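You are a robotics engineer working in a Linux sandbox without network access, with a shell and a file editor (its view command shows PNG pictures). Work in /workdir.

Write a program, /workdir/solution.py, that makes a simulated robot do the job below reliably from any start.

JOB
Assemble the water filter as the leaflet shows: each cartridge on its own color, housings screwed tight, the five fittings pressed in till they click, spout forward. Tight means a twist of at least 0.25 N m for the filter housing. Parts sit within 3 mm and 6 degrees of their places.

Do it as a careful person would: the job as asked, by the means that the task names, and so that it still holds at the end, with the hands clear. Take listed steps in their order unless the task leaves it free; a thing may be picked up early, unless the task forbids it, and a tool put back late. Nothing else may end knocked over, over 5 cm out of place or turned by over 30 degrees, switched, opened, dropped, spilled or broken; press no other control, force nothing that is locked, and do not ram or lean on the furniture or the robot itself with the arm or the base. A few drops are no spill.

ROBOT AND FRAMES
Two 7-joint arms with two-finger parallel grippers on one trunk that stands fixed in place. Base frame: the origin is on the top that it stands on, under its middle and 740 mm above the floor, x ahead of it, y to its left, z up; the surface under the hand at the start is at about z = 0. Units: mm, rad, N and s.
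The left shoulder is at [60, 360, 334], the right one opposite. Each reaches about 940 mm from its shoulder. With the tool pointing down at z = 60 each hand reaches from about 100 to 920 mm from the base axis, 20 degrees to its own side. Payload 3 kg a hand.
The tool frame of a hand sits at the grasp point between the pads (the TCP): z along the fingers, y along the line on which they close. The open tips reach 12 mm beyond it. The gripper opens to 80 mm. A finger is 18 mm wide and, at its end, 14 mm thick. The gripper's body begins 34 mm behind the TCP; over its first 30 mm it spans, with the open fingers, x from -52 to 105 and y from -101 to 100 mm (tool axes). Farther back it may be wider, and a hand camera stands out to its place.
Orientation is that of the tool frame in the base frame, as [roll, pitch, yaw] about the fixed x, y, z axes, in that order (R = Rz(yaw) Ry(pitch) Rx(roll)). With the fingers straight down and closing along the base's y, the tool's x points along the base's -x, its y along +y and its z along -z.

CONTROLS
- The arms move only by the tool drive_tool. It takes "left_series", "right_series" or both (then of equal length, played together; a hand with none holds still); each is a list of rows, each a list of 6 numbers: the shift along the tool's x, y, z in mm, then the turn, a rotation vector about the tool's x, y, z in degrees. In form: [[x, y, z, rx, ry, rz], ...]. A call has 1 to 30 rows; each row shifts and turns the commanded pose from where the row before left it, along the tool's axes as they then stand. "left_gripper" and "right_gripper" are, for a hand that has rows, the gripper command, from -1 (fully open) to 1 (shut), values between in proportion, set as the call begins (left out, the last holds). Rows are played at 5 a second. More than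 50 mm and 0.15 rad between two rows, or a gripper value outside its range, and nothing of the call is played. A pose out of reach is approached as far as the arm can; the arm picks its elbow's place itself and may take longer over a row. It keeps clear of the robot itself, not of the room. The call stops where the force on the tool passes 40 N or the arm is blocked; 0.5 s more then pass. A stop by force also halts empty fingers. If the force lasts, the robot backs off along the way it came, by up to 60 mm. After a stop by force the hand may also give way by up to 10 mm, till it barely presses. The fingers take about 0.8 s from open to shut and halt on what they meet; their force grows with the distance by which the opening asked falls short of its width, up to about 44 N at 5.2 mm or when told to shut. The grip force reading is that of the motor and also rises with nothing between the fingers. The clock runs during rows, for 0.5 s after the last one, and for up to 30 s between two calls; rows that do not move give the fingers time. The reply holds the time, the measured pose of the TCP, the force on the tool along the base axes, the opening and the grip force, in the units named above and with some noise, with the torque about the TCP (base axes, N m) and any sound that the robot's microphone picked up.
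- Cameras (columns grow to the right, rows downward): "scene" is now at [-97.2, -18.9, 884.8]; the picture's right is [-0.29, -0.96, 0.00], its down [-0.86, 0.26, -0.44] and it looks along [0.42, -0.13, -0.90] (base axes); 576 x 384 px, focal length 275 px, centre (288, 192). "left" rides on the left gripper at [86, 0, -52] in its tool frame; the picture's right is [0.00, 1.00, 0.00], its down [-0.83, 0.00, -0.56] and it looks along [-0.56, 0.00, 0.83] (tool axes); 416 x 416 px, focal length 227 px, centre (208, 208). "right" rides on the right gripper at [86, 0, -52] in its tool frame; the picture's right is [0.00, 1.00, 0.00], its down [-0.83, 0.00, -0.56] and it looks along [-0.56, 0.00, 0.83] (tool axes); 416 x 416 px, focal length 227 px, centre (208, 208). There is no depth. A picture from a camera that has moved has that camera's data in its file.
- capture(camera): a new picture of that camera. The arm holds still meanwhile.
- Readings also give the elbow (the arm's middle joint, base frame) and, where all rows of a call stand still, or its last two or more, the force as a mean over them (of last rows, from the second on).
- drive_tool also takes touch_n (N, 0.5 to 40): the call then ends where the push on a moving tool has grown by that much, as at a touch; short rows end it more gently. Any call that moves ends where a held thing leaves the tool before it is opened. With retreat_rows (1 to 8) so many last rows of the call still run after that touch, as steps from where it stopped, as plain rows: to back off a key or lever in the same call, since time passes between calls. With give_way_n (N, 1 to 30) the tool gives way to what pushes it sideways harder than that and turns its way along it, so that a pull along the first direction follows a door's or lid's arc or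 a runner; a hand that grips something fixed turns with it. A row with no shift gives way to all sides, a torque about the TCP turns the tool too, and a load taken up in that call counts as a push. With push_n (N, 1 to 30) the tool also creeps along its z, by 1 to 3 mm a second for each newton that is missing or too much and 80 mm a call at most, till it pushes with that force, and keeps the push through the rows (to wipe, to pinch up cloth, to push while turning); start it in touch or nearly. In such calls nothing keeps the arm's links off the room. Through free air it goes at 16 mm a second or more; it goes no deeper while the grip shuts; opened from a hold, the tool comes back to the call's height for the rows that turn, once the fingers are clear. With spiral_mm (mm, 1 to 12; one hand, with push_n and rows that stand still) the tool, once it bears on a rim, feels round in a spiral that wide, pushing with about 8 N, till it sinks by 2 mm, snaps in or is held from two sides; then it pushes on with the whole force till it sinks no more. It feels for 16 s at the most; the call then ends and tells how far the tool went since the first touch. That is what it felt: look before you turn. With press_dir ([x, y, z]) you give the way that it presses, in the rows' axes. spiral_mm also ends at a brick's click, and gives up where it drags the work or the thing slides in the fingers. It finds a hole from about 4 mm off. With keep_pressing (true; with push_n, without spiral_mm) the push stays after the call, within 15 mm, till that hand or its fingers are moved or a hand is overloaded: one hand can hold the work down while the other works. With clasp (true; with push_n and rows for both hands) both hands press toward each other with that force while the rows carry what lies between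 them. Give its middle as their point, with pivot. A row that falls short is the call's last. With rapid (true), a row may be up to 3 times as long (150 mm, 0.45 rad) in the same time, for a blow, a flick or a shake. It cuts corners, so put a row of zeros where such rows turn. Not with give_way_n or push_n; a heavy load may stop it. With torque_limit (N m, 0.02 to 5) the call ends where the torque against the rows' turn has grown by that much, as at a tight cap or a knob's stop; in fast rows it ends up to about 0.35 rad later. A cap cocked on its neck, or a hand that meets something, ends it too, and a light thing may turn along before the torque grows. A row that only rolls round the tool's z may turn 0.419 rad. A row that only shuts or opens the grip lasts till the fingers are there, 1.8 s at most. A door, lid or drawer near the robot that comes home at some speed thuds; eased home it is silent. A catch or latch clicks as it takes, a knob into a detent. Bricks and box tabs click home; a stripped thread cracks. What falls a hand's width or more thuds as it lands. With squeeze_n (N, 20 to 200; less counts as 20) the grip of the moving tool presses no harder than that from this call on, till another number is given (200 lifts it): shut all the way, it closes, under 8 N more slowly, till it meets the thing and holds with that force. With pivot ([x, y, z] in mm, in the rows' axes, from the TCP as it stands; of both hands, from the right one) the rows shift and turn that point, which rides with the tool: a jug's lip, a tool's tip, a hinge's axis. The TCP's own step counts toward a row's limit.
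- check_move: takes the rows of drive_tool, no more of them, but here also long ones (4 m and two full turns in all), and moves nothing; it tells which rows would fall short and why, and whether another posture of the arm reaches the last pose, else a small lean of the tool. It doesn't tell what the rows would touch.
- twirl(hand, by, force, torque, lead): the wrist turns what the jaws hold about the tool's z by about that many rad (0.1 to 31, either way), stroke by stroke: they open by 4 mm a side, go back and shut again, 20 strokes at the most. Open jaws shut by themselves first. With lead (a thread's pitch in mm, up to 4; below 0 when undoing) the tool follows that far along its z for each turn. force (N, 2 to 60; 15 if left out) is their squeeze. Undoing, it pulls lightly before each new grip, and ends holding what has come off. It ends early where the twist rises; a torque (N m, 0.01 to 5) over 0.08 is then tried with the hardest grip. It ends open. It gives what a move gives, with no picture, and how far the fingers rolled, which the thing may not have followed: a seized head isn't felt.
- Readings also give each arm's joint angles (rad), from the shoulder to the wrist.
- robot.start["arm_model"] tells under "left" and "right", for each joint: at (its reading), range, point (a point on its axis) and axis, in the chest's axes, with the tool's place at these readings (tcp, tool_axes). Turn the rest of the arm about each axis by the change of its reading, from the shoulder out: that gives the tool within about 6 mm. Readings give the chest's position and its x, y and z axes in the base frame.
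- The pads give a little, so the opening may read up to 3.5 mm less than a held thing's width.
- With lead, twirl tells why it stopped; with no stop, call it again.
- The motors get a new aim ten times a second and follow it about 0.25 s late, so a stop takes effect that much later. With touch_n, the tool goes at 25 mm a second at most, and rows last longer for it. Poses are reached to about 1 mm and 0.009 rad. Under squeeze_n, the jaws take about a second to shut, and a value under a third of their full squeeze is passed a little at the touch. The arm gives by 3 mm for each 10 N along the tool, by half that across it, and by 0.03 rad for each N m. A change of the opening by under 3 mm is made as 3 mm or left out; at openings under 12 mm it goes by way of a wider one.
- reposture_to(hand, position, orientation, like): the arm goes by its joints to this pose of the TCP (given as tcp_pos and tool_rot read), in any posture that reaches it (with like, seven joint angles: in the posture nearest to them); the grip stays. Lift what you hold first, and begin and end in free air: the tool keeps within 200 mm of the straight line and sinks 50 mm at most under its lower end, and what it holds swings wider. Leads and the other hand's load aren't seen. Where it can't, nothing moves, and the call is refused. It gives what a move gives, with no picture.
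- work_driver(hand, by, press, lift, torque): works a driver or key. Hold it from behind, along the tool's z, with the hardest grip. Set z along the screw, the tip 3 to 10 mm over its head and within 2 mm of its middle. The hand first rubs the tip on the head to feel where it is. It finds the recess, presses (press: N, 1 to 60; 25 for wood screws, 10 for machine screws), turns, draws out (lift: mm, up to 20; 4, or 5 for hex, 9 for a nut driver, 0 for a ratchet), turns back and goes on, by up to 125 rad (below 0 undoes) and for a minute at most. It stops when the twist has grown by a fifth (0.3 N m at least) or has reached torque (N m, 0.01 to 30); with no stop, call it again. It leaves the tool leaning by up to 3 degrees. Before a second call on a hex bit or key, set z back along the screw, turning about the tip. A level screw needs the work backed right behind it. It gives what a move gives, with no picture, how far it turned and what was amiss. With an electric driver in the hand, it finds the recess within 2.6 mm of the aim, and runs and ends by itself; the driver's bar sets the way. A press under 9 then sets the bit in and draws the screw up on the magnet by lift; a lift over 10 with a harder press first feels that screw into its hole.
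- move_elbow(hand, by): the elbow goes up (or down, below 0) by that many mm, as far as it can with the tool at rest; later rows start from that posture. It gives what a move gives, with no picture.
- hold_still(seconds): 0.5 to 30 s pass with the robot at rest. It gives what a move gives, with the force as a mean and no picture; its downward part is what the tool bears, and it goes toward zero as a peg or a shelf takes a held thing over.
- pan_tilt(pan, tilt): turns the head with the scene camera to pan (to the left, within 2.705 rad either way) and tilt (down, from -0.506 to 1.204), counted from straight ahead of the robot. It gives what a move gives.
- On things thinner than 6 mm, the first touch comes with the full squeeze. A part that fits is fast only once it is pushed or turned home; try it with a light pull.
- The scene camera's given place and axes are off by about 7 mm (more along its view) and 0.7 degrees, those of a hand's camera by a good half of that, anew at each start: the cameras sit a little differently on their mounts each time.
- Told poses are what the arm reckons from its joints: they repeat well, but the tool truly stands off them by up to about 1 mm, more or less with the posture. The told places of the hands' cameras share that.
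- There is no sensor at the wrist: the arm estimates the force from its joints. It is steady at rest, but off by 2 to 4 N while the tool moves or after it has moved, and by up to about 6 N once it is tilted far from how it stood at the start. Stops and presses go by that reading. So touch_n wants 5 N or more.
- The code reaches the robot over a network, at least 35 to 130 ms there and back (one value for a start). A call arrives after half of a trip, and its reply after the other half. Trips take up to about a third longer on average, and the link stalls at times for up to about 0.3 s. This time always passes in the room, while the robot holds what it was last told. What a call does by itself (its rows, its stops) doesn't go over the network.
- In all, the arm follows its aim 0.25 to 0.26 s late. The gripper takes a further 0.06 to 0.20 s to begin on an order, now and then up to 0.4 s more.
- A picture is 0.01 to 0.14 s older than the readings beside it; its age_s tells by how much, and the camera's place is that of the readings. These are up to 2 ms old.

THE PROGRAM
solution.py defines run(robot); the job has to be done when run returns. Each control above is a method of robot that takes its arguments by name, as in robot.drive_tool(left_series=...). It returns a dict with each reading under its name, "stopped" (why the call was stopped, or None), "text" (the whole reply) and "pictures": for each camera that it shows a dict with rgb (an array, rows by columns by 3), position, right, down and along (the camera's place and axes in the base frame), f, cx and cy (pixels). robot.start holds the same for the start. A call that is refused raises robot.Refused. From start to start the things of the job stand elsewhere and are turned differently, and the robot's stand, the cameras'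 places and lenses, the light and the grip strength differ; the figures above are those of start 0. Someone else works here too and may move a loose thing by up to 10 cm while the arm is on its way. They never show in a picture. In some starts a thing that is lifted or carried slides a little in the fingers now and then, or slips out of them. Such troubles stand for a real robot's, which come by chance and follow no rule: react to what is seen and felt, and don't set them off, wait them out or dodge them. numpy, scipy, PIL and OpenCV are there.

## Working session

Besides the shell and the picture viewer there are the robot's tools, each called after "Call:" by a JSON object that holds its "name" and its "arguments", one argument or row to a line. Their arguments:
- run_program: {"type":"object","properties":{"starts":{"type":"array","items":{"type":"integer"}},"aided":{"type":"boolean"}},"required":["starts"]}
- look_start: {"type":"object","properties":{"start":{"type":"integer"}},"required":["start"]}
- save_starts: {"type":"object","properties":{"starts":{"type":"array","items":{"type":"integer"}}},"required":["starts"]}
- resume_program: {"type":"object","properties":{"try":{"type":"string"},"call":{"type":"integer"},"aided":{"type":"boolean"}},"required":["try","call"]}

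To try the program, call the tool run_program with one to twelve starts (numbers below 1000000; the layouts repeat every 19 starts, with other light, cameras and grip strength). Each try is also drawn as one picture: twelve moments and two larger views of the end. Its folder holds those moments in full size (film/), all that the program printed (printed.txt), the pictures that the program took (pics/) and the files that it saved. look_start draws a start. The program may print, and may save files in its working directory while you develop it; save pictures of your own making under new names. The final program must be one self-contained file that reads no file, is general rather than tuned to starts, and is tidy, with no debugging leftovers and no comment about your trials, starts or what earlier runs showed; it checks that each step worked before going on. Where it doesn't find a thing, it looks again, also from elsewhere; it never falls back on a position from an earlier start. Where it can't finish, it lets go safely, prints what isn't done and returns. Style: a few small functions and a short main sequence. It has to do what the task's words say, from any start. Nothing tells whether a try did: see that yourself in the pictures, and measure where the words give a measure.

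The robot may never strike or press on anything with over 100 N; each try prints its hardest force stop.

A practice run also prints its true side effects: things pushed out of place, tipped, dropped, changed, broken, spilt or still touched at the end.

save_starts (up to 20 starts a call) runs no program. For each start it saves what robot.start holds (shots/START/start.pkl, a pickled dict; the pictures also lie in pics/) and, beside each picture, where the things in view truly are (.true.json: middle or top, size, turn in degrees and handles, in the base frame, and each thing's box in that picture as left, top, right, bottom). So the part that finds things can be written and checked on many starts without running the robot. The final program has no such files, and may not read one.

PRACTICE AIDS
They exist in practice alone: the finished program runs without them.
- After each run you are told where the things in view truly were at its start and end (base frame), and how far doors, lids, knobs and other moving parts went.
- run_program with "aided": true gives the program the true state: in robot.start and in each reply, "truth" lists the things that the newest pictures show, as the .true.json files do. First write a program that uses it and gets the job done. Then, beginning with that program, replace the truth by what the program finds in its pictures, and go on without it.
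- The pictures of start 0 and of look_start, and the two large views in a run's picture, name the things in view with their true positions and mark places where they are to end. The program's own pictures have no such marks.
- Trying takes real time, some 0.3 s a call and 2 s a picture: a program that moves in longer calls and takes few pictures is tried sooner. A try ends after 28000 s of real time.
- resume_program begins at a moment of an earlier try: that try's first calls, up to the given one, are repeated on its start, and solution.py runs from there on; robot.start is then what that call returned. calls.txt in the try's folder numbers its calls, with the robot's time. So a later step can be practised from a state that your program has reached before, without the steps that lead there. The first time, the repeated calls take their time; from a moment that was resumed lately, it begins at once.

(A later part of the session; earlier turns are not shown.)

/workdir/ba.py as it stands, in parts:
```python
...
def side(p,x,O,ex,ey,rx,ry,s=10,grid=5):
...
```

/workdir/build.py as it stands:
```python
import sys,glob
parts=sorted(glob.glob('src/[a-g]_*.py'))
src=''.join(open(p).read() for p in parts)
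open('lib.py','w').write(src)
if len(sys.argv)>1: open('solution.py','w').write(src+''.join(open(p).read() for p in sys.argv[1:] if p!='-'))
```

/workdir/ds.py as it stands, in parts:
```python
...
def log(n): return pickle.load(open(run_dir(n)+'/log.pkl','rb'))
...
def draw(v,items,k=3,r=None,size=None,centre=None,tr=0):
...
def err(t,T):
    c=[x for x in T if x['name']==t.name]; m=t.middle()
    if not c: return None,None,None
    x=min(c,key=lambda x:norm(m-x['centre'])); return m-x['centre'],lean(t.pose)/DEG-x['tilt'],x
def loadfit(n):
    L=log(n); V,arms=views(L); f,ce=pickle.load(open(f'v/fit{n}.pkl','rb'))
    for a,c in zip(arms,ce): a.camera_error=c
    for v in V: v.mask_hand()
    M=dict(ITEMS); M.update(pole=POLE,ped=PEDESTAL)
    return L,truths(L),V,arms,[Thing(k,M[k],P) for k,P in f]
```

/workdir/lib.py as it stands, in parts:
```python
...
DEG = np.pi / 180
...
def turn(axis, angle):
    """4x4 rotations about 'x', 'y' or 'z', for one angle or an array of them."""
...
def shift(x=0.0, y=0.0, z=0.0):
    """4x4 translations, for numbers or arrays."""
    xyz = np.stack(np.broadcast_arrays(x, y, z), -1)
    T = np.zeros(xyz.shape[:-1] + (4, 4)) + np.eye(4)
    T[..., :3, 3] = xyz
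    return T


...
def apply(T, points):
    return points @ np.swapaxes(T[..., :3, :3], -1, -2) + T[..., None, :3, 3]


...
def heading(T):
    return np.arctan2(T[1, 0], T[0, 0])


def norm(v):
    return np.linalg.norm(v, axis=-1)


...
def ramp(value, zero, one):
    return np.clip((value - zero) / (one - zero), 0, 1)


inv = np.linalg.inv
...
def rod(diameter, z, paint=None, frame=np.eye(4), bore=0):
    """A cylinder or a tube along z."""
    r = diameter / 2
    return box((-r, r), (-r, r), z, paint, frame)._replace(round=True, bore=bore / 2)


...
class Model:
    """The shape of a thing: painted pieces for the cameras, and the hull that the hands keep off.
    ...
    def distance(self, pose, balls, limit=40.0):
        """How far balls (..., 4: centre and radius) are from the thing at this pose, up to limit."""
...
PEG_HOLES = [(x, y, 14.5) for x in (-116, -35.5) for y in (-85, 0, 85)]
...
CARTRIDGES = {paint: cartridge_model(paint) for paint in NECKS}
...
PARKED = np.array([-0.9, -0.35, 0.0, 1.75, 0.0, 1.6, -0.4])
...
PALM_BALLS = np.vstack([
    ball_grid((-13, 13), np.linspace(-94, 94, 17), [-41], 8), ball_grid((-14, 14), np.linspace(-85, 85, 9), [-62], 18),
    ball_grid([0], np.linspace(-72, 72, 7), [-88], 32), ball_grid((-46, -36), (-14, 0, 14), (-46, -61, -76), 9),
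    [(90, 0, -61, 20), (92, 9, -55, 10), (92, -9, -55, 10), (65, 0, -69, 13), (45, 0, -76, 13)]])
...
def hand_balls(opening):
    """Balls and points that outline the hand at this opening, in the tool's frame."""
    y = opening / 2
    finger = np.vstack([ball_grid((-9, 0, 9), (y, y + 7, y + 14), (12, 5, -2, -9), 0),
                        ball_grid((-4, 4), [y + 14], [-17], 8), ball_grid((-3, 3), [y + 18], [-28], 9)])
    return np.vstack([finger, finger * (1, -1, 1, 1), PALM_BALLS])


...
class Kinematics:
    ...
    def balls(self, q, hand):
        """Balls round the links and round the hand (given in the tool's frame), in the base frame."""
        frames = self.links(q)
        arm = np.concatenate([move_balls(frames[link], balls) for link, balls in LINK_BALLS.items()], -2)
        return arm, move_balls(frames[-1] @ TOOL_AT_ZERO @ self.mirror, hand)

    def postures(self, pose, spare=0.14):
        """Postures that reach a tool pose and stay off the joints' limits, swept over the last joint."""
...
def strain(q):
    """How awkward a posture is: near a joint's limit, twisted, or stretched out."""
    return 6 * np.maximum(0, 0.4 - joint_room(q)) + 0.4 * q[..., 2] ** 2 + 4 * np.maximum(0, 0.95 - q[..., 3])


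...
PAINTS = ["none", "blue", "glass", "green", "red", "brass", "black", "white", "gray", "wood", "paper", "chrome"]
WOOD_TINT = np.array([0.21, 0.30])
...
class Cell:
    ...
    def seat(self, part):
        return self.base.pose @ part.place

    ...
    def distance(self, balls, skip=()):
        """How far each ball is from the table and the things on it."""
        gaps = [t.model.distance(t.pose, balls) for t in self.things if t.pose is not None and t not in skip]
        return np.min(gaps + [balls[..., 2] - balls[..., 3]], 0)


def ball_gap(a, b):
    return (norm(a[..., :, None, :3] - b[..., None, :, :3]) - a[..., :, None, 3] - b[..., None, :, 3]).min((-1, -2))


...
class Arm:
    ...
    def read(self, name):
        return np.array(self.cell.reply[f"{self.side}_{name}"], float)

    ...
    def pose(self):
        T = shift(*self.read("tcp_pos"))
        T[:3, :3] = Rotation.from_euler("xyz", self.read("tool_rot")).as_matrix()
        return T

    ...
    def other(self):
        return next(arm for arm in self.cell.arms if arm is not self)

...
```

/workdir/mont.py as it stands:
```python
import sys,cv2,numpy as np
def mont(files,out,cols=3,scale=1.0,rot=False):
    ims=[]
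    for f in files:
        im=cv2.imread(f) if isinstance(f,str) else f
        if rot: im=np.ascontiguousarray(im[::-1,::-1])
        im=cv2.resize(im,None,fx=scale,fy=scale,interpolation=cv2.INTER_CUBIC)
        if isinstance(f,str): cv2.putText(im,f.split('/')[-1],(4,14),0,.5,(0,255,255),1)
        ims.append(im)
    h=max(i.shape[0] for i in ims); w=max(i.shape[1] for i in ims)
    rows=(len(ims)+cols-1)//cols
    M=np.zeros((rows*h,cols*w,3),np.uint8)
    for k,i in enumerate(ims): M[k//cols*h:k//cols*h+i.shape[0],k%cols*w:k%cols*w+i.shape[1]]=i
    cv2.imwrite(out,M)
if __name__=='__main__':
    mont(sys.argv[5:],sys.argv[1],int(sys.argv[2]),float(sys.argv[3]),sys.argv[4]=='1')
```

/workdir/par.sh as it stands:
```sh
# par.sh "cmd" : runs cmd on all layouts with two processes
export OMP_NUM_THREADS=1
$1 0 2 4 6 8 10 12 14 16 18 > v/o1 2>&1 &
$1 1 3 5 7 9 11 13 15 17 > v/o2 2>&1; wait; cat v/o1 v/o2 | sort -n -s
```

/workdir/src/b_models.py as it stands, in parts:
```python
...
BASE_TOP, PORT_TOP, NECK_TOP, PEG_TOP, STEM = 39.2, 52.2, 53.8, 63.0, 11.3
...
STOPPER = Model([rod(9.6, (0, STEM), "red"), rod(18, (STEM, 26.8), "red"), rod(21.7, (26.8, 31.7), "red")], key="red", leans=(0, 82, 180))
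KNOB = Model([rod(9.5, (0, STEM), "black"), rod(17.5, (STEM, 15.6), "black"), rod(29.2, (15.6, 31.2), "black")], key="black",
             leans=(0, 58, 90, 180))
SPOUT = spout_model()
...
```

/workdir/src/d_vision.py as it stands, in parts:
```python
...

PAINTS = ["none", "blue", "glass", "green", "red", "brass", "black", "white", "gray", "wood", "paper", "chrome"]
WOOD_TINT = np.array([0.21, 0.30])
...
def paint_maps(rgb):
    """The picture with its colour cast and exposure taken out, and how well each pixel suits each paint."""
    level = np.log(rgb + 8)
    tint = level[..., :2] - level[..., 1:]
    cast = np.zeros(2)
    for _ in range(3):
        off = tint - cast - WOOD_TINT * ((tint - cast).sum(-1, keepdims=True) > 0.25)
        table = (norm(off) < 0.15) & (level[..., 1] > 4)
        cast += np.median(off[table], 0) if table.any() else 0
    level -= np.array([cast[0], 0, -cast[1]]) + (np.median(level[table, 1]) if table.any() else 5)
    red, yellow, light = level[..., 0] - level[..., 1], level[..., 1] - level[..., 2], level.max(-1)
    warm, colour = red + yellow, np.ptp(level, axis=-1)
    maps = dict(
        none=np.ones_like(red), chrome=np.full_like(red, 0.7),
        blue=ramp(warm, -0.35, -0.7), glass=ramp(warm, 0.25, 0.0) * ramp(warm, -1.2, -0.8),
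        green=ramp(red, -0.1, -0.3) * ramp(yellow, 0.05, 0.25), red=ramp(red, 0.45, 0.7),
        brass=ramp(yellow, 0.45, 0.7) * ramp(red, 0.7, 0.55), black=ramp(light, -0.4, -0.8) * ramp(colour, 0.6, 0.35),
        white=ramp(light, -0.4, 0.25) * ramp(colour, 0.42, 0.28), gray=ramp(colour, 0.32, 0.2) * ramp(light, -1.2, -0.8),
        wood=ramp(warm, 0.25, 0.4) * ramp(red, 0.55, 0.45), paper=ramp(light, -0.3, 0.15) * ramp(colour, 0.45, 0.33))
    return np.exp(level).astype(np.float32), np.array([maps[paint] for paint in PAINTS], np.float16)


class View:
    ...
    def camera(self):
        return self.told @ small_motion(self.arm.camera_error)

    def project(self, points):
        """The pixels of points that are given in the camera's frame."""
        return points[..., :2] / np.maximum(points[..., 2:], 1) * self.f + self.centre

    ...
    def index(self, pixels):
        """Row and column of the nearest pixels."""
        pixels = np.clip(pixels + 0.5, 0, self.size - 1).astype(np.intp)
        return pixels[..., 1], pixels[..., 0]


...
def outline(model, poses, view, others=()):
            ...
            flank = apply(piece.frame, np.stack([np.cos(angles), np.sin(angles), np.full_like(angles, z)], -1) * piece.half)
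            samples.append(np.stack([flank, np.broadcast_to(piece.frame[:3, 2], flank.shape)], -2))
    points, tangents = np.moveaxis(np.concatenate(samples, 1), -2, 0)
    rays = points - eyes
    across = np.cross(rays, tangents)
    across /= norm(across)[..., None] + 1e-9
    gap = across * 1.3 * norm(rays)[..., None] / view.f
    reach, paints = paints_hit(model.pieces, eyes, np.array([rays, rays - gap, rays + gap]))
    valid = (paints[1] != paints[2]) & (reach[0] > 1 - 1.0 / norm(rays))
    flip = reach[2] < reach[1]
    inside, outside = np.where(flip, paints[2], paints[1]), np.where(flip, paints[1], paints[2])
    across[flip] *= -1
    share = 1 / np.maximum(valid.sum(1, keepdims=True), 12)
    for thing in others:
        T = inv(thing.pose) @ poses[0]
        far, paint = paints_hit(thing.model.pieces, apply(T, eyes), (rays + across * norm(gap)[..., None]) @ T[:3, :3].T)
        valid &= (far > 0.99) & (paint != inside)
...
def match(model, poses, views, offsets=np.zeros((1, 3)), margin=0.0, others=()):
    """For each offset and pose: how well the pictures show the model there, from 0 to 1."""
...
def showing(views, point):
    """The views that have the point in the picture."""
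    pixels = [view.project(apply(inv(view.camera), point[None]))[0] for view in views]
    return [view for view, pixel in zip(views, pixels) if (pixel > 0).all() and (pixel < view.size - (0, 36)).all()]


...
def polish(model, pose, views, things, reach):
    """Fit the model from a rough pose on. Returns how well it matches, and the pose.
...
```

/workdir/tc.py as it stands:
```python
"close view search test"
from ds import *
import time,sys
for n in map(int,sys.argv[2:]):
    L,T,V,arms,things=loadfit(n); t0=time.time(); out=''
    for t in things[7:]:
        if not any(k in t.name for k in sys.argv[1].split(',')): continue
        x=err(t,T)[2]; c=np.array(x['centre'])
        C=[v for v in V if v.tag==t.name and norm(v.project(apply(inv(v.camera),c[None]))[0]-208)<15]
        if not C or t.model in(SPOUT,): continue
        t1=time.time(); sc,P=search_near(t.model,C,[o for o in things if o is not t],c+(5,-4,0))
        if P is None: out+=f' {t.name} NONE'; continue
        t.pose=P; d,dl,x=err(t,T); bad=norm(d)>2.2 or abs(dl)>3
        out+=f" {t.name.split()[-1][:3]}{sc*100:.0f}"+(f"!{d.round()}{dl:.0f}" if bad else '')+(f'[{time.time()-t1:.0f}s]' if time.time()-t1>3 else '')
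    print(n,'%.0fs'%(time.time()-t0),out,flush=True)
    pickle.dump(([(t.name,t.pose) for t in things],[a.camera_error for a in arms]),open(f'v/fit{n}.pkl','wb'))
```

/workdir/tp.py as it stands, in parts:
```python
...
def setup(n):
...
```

```bash
cd /workdir && export OMP_NUM_THREADS=1 && cat > t.py <<'E'
from ds import *
for n in (18,17,8,15):
    L,T,V,arms,things=loadfit(n)
    print(n,'base',err(things[3],T)[0],heading(things[3].pose)/DEG,[a.camera_error*(1,1,1,57,57,57) for a in arms])
    print('   base yaws',[(v.arm.side[0],round(np.arctan2(*v.camera[1::-1,2])/DEG)) for v in V if v.tag=='base'])
    o=''
    for t in things[7:]:
        d,_,x=err(t,T); c=np.array(x['centre'])
        C=[v for v in V if v.tag==t.name and norm(v.project(apply(inv(v.camera),c[None]))[0]-208)<15]
        if C and norm(d)<6: o+=f" {t.name.split()[-1][:3]}{d[:2].round(1)}"+','.join(f"{v.arm.side[0]}{np.arctan2(*v.camera[1::-1,2])/DEG:.0f}" for v in C)
    print('  ',o)
E
python3 t.py
```

```text
18 base [-0.17  0.36 -0.5 ] 0.022062881744021993 [array([-0.15,  3.33,  3.88,  0.07, -0.05,  0.14]), array([ 0.47, -3.96,  2.29, -0.04, -0.43, -0.48])]
   base yaws [('l', 3), ('l', -80), ('l', 80), ('r', -3), ('r', -80), ('r', 78)]
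    hou[0.6 3.2]r179,r89 hou[1.  3.1]r28,r149 car[ 0.5 -0. ]l31 car[1.8 2.8]r178 car[1.4 0.6]r89 rin[-0.6  3.1]r-63 rin[ 0.5 -0.5]l31 gau[-0.2  2.9]r59,r-31 sto[-0.4  2.9]r-31,r90 elb[1.3 0.3]r27,r117
17 base [ 0.76 -0.52 -0.5 ] 0.13303563722092088 [array([-3.86,  0.35, -9.05,  0.26,  0.1 ,  0.1 ]), array([ 0.11, -0.41,  7.4 ,  0.12, -0.27,  0.18])]
   base yaws [('l', 3), ('l', -80), ('l', 60), ('r', -4), ('r', -80), ('r', 79)]
    hou[ 1.2 -1.1]r90,r-1 hou[ 2.6 -0.1]r148,r-32 hou[ 1.6 -1.7]r-1,r-1 car[ 1.8 -1.4]r60 car[ 1.  -0.7]r30 rin[ 1.6 -1.9]r60 rin[ 1.8 -1.2]r60 rin[ 1.6 -1.2]r60 gau[ 2.3 -2.9]r119,r150 sto[ 2.8 -1. ]r-2,r150 elb[ 0.9 -2.2]r-91,r90 kno[ 1.6 -1.4]r-121,r30 spo[ 1.5 -1.1]r120,r-31
8 base [ 1.09 -0.64 -0.5 ] -0.015877472713896223 [array([-0.52,  3.22,  1.03,  0.29,  0.18, -0.36]), array([ 0.78, -2.12, -7.07, -0.31,  0.15, -0.02])]
   base yaws [('l', 6), ('l', -79), ('l', 80), ('r', 2), ('r', -80), ('r', 80)]
    hou[ 2.3 -2.1]r-150,r120 hou[ 3.2 -0.3]r30,r-59 hou[ 2.9 -0.7]r30,r-30 car[ 1.2 -0.8]l0 car[ 1.2 -0.5]r-30 car[ 0.7 -1. ]l-30 rin[ 0.9 -0.1]l33 gau[ 1.2 -0.7]r60,r-180 sto[ 1.5 -1. ]r-150,r62 elb[ 1.3 -0.6]r31,r-150 kno[ 2.1 -0.7]r91,r1 spo[ 0.6 -0.6]r30,r-150
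15 base [ 0.19  0.23 -0.5 ] -0.08552769990831012 [array([-2.13, -1.04,  2.48, -0.09,  0.04,  0.12]), array([ 5.42, -0.25, -1.11,  0.22, -0.18,  0.33])]
   base yaws [('l', 0), ('l', -80), ('l', 60), ('r', -3), ('r', -80), ('r', 79)]
    hou[-0.  0.]r150,r60 hou[1.1 2.8]r-32,r120 hou[0.2 1.5]r30,r-30 car[-1.3  2.4]r-1 car[-1.6  3.2]r-30 car[1.7 0.5]r90 rin[0.2 3. ]r0 rin[1.5 1.1]r120 rin[-0.6  2.5]r30 gau[0.7 1.2]r-2,r120 elb[0.5 1.6]r-60,r120
```

```bash
cd /workdir && export OMP_NUM_THREADS=1 && cat > show.py <<'E'
"show.py name radius starts.. : close views with fitted outline"
from ds import *
import sys
ims=[]
for n in map(int,sys.argv[3:]):
    L,T,V,arms,things=loadfit(n)
    for t in things[7:]:
        if sys.argv[1] not in t.name: continue
        x=err(t,T)[2]; c=np.array(x['centre'])
        for v in [v for v in V if v.tag==t.name and norm(v.project(apply(inv(v.camera),c[None]))[0]-208)<15][:2]:
            im=draw(v,[(t.model,t.pose)],4,float(sys.argv[2]),200,c); cv2.putText(im,f"{n} t{x['tilt']}",(3,12),0,.45,(0,255,255),1); ims.append(im)
mont(ims,'v/a.png',6,1)
E
python3 show.py knob 32 2 13 15 18 12 16 14 17 0
```

```text
(no output)
```

View /workdir/v/a.png

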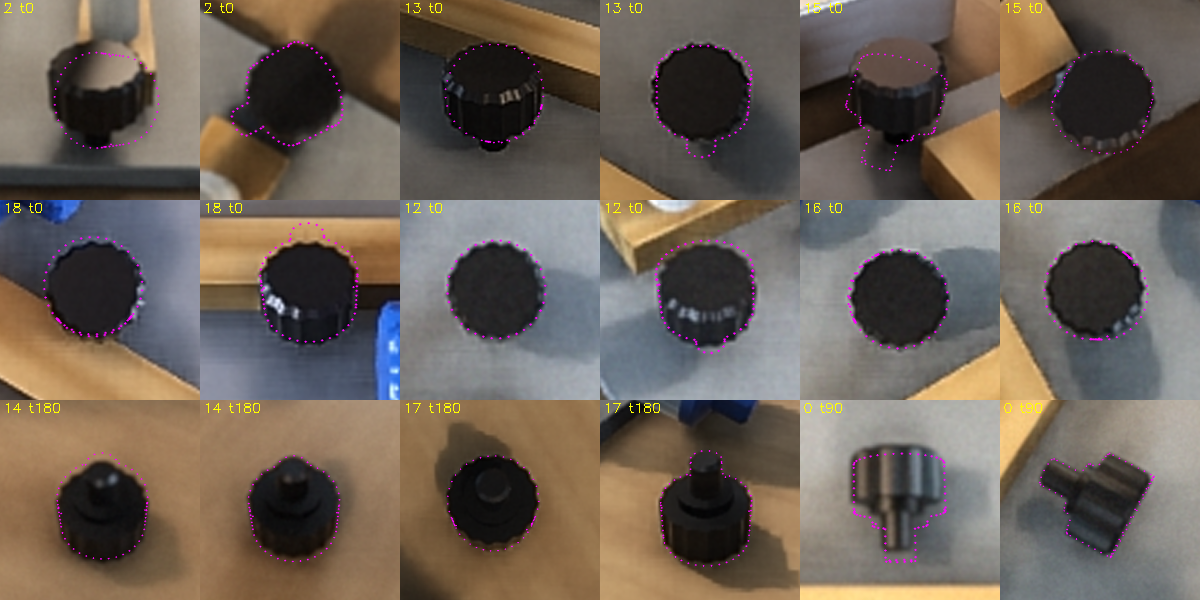

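```bash
cd /workdir && export OMP_NUM_THREADS=1 && python3 show.py sediment 65 9 17 16 12 5 1 && cp v/a.png v/b.png && python3 show.py carbon 65 12 2 && python3 - <<'E'
import cv2,numpy as np
a=cv2.imread('v/a.png');b=cv2.imread('v/b.png')
from ds import *
ims=[]
for n,k in((4,'mineral'),(6,'mineral'),(12,'carbon'),(16,'sediment')):
    L,T,V,arms,things=loadfit(n); c=np.array([t for t in T if k in t['name']][0]['centre'])
    S=sorted(showing(V,c),key=lambda v:norm(v.camera[:3,3]-c))[:3]
    ims+=[draw(v,[],4,55,200,c) for v in S]
mont(ims,'v/a.png',6,1); cv2.imwrite('v/a.png',np.vstack([b,cv2.imread('v/a.png')]))
E
```

```text
(no output)
```

View /workdir/v/a.png

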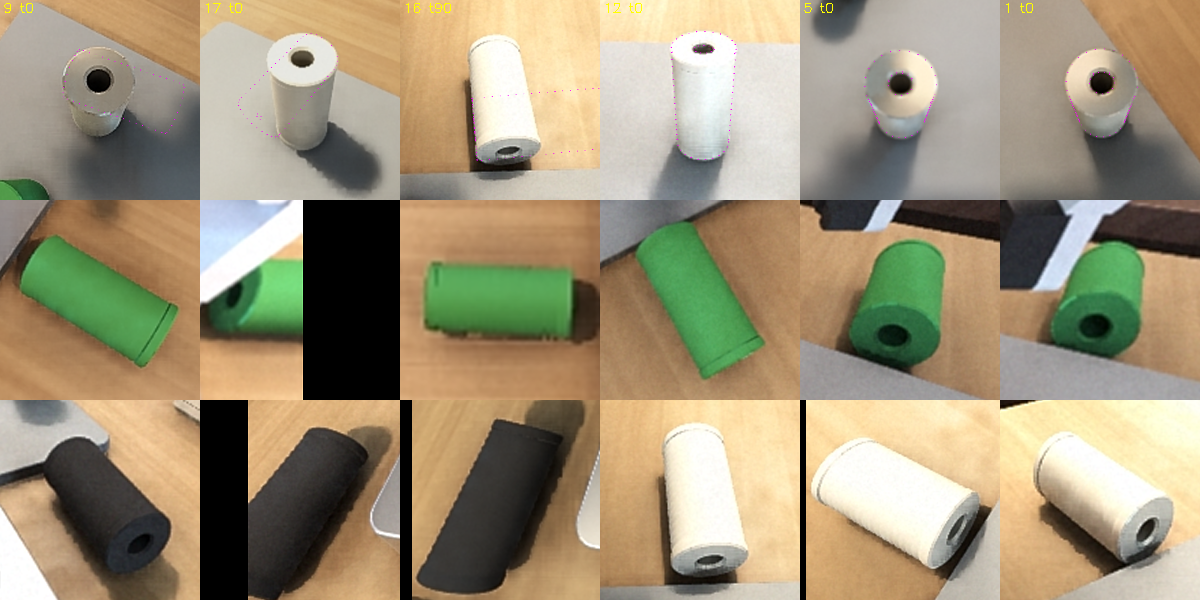

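```bash
cd /workdir && export OMP_NUM_THREADS=1 && cat > t.py <<'E'
from ds import *
def cast(rgb):
    level = np.log(np.float32(rgb) + 8); tint = level[..., :2] - level[..., 1:]; cast = np.zeros(2)
    for _ in range(3):
        off = tint - cast - WOOD_TINT * ((tint - cast).sum(-1, keepdims=True) > 0.25)
        table = (norm(off) < 0.15) & (level[..., 1] > 4); cast += np.median(off[table], 0)
    return np.r_[cast,np.median(level[table,1])]
for n in (9,17,16,1):
    L,T,V,arms,things=loadfit(n); x=[t for t in T if 'sedim' in t['name']][0]; c=np.array(x['centre'])
    for s in('left','right'): C=np.array([cast(v.rgb) for v in V if v.arm.side==s]); print(n,s,np.median(C,0),C.std(0))
    v=[v for v in V if v.tag==x['name']][0]; print('  this',v.arm.side,cast(v.rgb))
    for p in [c+(12,0,39),c+(-12,0,39),c,c-(0,0,30)] if x['tilt']==0 else [c]:
        i=v.index(v.project(apply(inv(v.camera),p[None]))); l=np.log(v.image[i][0]); print('    ',l[:2]-l[1:],l.max().round(2),v.maps[PAINTS.index('white')][i])
    if x['tilt']==0: print('   match at truth',match(CARTRIDGES['white'],shift(*c-(0,0,39))[None],[v]),match(CARTRIDGES['white'],shift(*c-(0,0,39))[None],[v],margin=2.5),polish(CARTRIDGES['white'],shift(*c-(0,0,39)),[v],things[:7],5)[0])
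E
python3 t.py
```

```text
9 left [0.04 0.06 4.88] [0.02 0.02 0.11]
9 right [0.04 0.01 4.83] [0.02 0.03 0.06]
  this left [0.03 0.05 5.04]
     [0.04 0.07] 0.05 [0.7]
     [0.01 0.04] -0.03 [0.56]
     [0.03 0.04] -0.05 [0.53]
     [0.01 0.04] -0.06 [0.52]
   match at truth [[0.16]] [[0.3]] 0.20085670846711956
17 left [0.07 0.06 4.88] [0.  0.  0.1]
17 right [0.02 0.05 5.  ] [0.01 0.02 0.11]
  this right [0.02 0.06 5.24]
     [-0.02 -0.04] 0.27 [1.]
     [-0.02 -0.04] 0.28 [1.]
     [0.01 0.03] -0.19 [0.32]
     [0.01 0.04] -0.22 [0.27]
   match at truth [[0.14]] [[0.34]] 0.2765072083112772
16 left [0.03 0.06 4.98] [0.01 0.01 0.08]
16 right [-0.    0.01  5.08] [0.02 0.03 0.08]
  this right [0.   0.01 4.99]
     [0.   0.03] 0.58 [1.]
1 left [0.07 0.09 4.97] [0.01 0.01 0.08]
1 right [-0.04  0.01  4.94] [0.02 0.02 0.08]
  this left [0.06 0.09 4.98]
     [0.   0.04] 0.03 [0.67]
     [0.02 0.05] 0.39 [1.]
     [0.01 0.04] 0.2 [0.93]
     [-0.02  0.  ] 0.1 [0.77]
   match at truth [[0.24]] [[0.5]] 0.4079837263468323
```

```bash
cd /workdir && export OMP_NUM_THREADS=1 && python3 - <<'E'
p='/workdir/src/d_vision.py'; s=open(p).read()
s=s.replace('"black", "white", "gray"','"black", "gloss", "white", "gray"')
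s=s.replace('''    warm, colour = red + yellow, np.ptp(level, axis=-1)
''','''    warm, colour, around = red + yellow, np.ptp(level, axis=-1), np.minimum(cv2.blur(light, (75, 75)), 0)
''')
s=s.replace("white=ramp(light, -0.4, 0.25) * ramp(colour, 0.42, 0.28)","white=ramp(light - around, -0.4, 0.2) * ramp(colour, 0.42, 0.28)")
s=s.replace('''ramp(colour, 0.45, 0.33))
''','''ramp(colour, 0.45, 0.33))
    maps["gloss"] = np.maximum(maps["black"], 0.5 * ramp(colour, 0.7, 0.5))
''')
s=s.replace('''    valid = (paints[1] != paints[2]) &''','''    valid = (paints[1] != paints[2]) & (paints[1] * paints[2] != PAINTS.index("black") * PAINTS.index("gloss")) &''') if 0 else s
open(p,'w').write(s)
p='/workdir/src/b_models.py'; s=open(p).read()
s=s.replace('''KNOB = Model([rod(9.5, (0, STEM), "black"), rod(17.5, (STEM, 15.6), "black"), rod(29.2, (15.6, 31.2), "black")], key="black",
             leans=(0, 58, 90, 180))''','''KNOB = Model([rod(9.5, (0, STEM), "gloss"), rod(17.5, (STEM, 15.6), "gloss"), rod(29.2, (15.6, 31.2), "gloss")], key="black",
             leans=(0, 90, 180))''')
open(p,'w').write(s)
s=open('tc.py').read()
s=s.replace("c+(5,-4,0))","c+(5,-4,0),polish(t.model,t.pose,C,[o for o in things if o is not t],4))")
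s=s.replace("bad=norm(d)>2.2","bad=norm(d)>3.5").replace("        if not C or","        if t.model is KNOB: C+=sorted(showing([v for v in V if v not in C and v.tag not in ('survey',)],c),key=lambda v:norm(v.camera[:3,3]-c))[:1]\n        if not C or")
open('tc.py','w').write(s)
E
python3 build.py;  bash par.sh "python3 tc.py sedi,knob"
```

```text
0 1s  car48 kno40
1 1s  car44 kno45
2 1s  car48 kno36
3 1s  car58 kno60
4 1s  car62 kno64
5 1s  car40 kno62
6 1s  car55 kno40
7 1s  car68 kno51
8 1s  car57 kno51
9 1s  car10![ 16.  -8. -20.]90 kno45
10 1s  car69 kno52
11 0s  car69 kno53
12 1s  car30 kno49
13 1s  car62 kno53
14 1s  car66 kno40
15 1s  car61 kno36
16 1s  car40![ 23. -19.   1.]1 kno59
17 1s  car32 kno49
18 1s  car69 kno38
```

```bash
cd /workdir && export OMP_NUM_THREADS=1 && (python3 tv.py 9 16 >/dev/null &  python3 tv.py 12 >/dev/null; wait) && python3 tc.py hous,cart,gauge,stop,elbow,knob 9 16 12; cat > t.py <<'E'
from tp import *
cell,P=setup(1)
for p in P[:9]: p.pose=cell.seat(p)
p=P[9]; arm=cell.arms[1]
for park in (PARKED,np.array([.6,-.35,-1.5,1.75,0,1.6,-.4])):
  print(np.round(arm.other.kin.tool(park)[:3,2:].T,1))
  for g in p.kind.grips[:34]:
    tool=cell.seat(p)@g.frame
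    if tool[0,2]>0 and tool[2,2]<-.4:
        q=arm.kin.postures(tool,.09)
        if not len(q): continue
        links,hand=arm.kin.balls(q,hand_balls(44)); fixed=np.vstack(arm.other.kin.balls(park,PALM_BALLS[::4])); ends=np.concatenate([links[:,14:],hand[:,::3]],1)
        a,b,c=cell.distance(links[:,3:],[p]).min(-1),ball_gap(links,fixed),ball_gap(ends,fixed); i=np.minimum(a,np.minimum(b,c-20)).argmax()
        print('%.0f'%(np.arccos(-tool[2,2])/DEG),tool[0,0].round(1),'things %.0f links %.0f ends %.0f'%(a[i],b[i],c[i]),q[i],'strain %.1f'%strain(q[i]))
E
python3 t.py
```

```text
9 5s  hou58 hou44 hou48 car74 car77 car32 gau51 sto81 elb73![ 0. -1.  2.]-6 kno45![ 0.  3. -0.]5
16 5s  hou50 hou45 hou46 car70 car68 car52 gau42 sto80 elb57 kno59
12 5s  hou47 hou40 hou47 car72 car60![-8. -1. 12.]19 car30 gau40![ 2.  2. -0.]9 elb40![-0. -1.  1.]3 kno49
[[  0.1   0.1  -1. ]
 [339.6 712.4 613.2]]
15 1.0 things 25 links 11 ends 11 [ 1.39  0.68 -0.11  1.82 -0.33  0.6  -1.56] strain 0.0
30 0.9 things 11 links -13 ends -13 [ 1.31  0.69  0.03  1.8  -0.87  0.72 -1.12] strain 0.0
45 0.7 things -21 links 7 ends 7 [ 1.29  0.73  0.15  1.77 -1.21  0.95 -0.84] strain 0.0
60 0.5 things -26 links 38 ends 38 [ 0.98  0.91  0.62  1.73 -1.67  1.45 -0.68] strain 0.2
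60 -0.5 things -26 links 55 ends 55 [ 2.48  1.45 -1.15  1.83  0.28  0.61  1.6 ] strain 1.2
45 -0.7 things -21 links 7 ends 7 [-0.68 -1.43  1.96  1.82  0.73  0.67  1.2 ] strain 2.2
30 -0.9 things -10 links -13 ends -13 [ 2.31  1.2  -1.06  1.82  0.75  0.66  1.04] strain 0.5
15 -1.0 things -6 links 11 ends 11 [ 1.77  0.75 -0.5   1.83  0.14  0.58  1.28] strain 0.1
0 -1.0 things 29 links 60 ends 60 [ 0.82  0.77  0.49  1.76 -0.5   0.75  1.56] strain 0.1
[[  0.1  -0.4  -0.9]
 [349.8 788.2 448. ]]
15 1.0 things 40 links 71 ends 71 [ 1.27  0.68  0.02  1.82 -0.46  0.63 -1.48] strain 0.0
30 0.9 things 11 links 32 ends 32 [ 1.4   0.69 -0.07  1.81 -0.79  0.68 -1.16] strain 0.0
45 0.7 things -21 links 18 ends 18 [ 1.29  0.73  0.15  1.77 -1.21  0.95 -0.84] strain 0.0
60 0.5 things -26 links 47 ends 47 [ 0.98  0.91  0.62  1.73 -1.67  1.45 -0.68] strain 0.2
60 -0.5 things -26 links 47 ends 47 [ 2.48  1.45 -1.15  1.83  0.28  0.61  1.6 ] strain 1.2
45 -0.7 things -21 links 18 ends 18 [-0.68 -1.43  1.96  1.82  0.73  0.67  1.2 ] strain 2.2
30 -0.9 things 11 links 32 ends 32 [ 1.45  0.69 -0.13  1.82 -0.75  0.66  1.96] strain 1.7
15 -1.0 things 40 links 71 ends 71 [ 1.24  0.68  0.06  1.81 -0.5   0.64  1.68] strain 0.0
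0 -1.0 things 29 links 102 ends 102 [ 0.82  0.77  0.49  1.76 -0.5   0.75  1.56] strain 0.1
```

```bash
cd /workdir && export OMP_NUM_THREADS=1 && cat > t.py <<'E'
from ds import *
ims=[]
for n in (1,3,10,13):
    L,T,V,arms,things=loadfit(n); B=things[4].pose
    for h in (PEG_HOLES[2],PEG_HOLES[5],PEG_HOLES[3]):
        c=apply(B,np.array([h])+(0,0,11))[0]
        v=min(showing(V,c),key=lambda v:norm(v.camera[:3,3]-c)); m=Model([rod(11,(10,25.5),'black',shift(*h[:2]))])
        ims.append(draw(v,[(m,B)] if h is PEG_HOLES[5] else [],4,32,200,c))
mont(ims,'v/a.png',6,1)
E
python3 t.py
```

```text
(no output)
```

View /workdir/v/a.png

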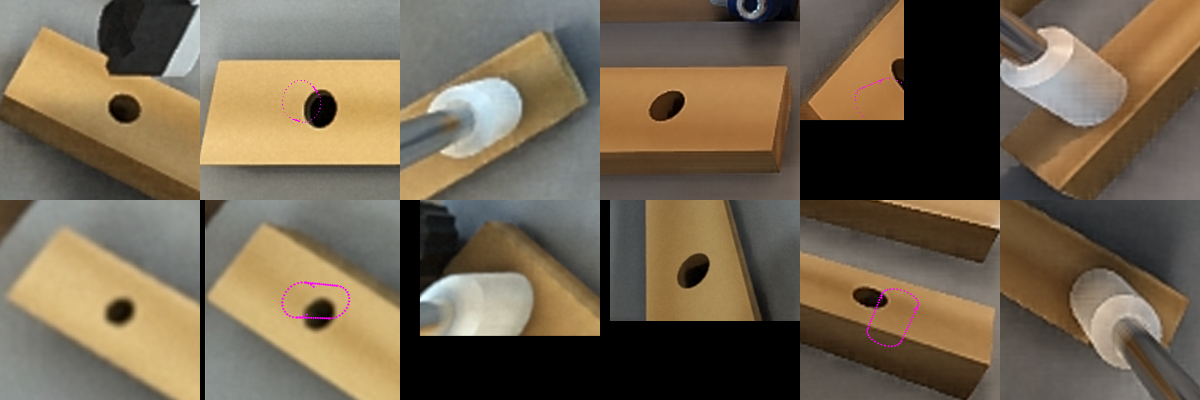

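```bash
cd /workdir && export OMP_NUM_THREADS=1 && cat > t.py <<'E'
from ds import *
xs,ys=np.meshgrid(np.arange(-10,-140,-.25),np.arange(125,-125,-.25),indexing='ij'); acc=[]
for n in (1,3,5,7,10,13,6,9):
    L,T,V,arms,things=loadfit(n); x=[t for t in T if 'peg' in t['name']][0]; B=shift(*x['centre'][:2])@turn('z',(x['yaw']+90)*DEG)
    print(n,things[4].pose[:2,3]-B[:2,3],end='; ')
    P=apply(B,np.stack([xs,ys,0*xs+25.5],-1).reshape(-1,3))
    for v in V:
        c=apply(inv(v.camera),P); uv=v.project(c); ok=(uv>0).all(1)&(uv<(415,380)).all(1)&(c[:,2]>0)&(norm(c)<260)
        if ok.mean()>.3:
            im=cv2.remap(v.image[...,1],np.float32(uv.reshape(*xs.shape,2)),None,cv2.INTER_LINEAR); im[~ok.reshape(xs.shape)]=np.nan; acc.append(im.astype(np.float16))
M=np.nanmedian(np.array(acc),0).astype(np.float32); cv2.imwrite('v/a.png',np.nan_to_num(M*170).clip(0,255))
k,lab,st,cen=cv2.connectedComponentsWithStats(np.uint8(M<.68))
for s,c in zip(st,cen):
    if 500<s[4]<4000: print('hole x %.1f y %.1f d %.1f'%(-10-c[1]/4,125-c[0]/4,np.sqrt(s[4]/np.pi)/2))
E
python3 t.py 2>&1 | grep -v Warn
```

```text
[ WARN:0@38.589] global loadsave.cpp:1063 imwrite_ Unsupported depth image for selected encoder is fallbacked to CV_8U.
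1 [ 0.02 -1.13]; 3 [-0.06 -0.9 ]; 5 [-0.85 -0.27]; 7 [0.39 0.43]; 10 [ 0.8  -0.62]; 13 [ 0.61 -1.13]; 6 [ 1.02 -0.75]; 9 [1.18 0.54]; hole x -13.6 y 21.1 d 7.3
hole x -18.0 y 87.4 d 8.5
hole x -40.0 y -114.3 d 13.5
hole x -35.3 y 76.0 d 9.2
hole x -53.0 y -92.7 d 6.5
hole x -114.8 y -113.4 d 11.3
hole x -114.9 y 75.9 d 9.1
hole x -114.9 y -4.1 d 9.0
hole x -115.2 y -84.3 d 8.7
hole x -132.6 y -71.4 d 9.1
```

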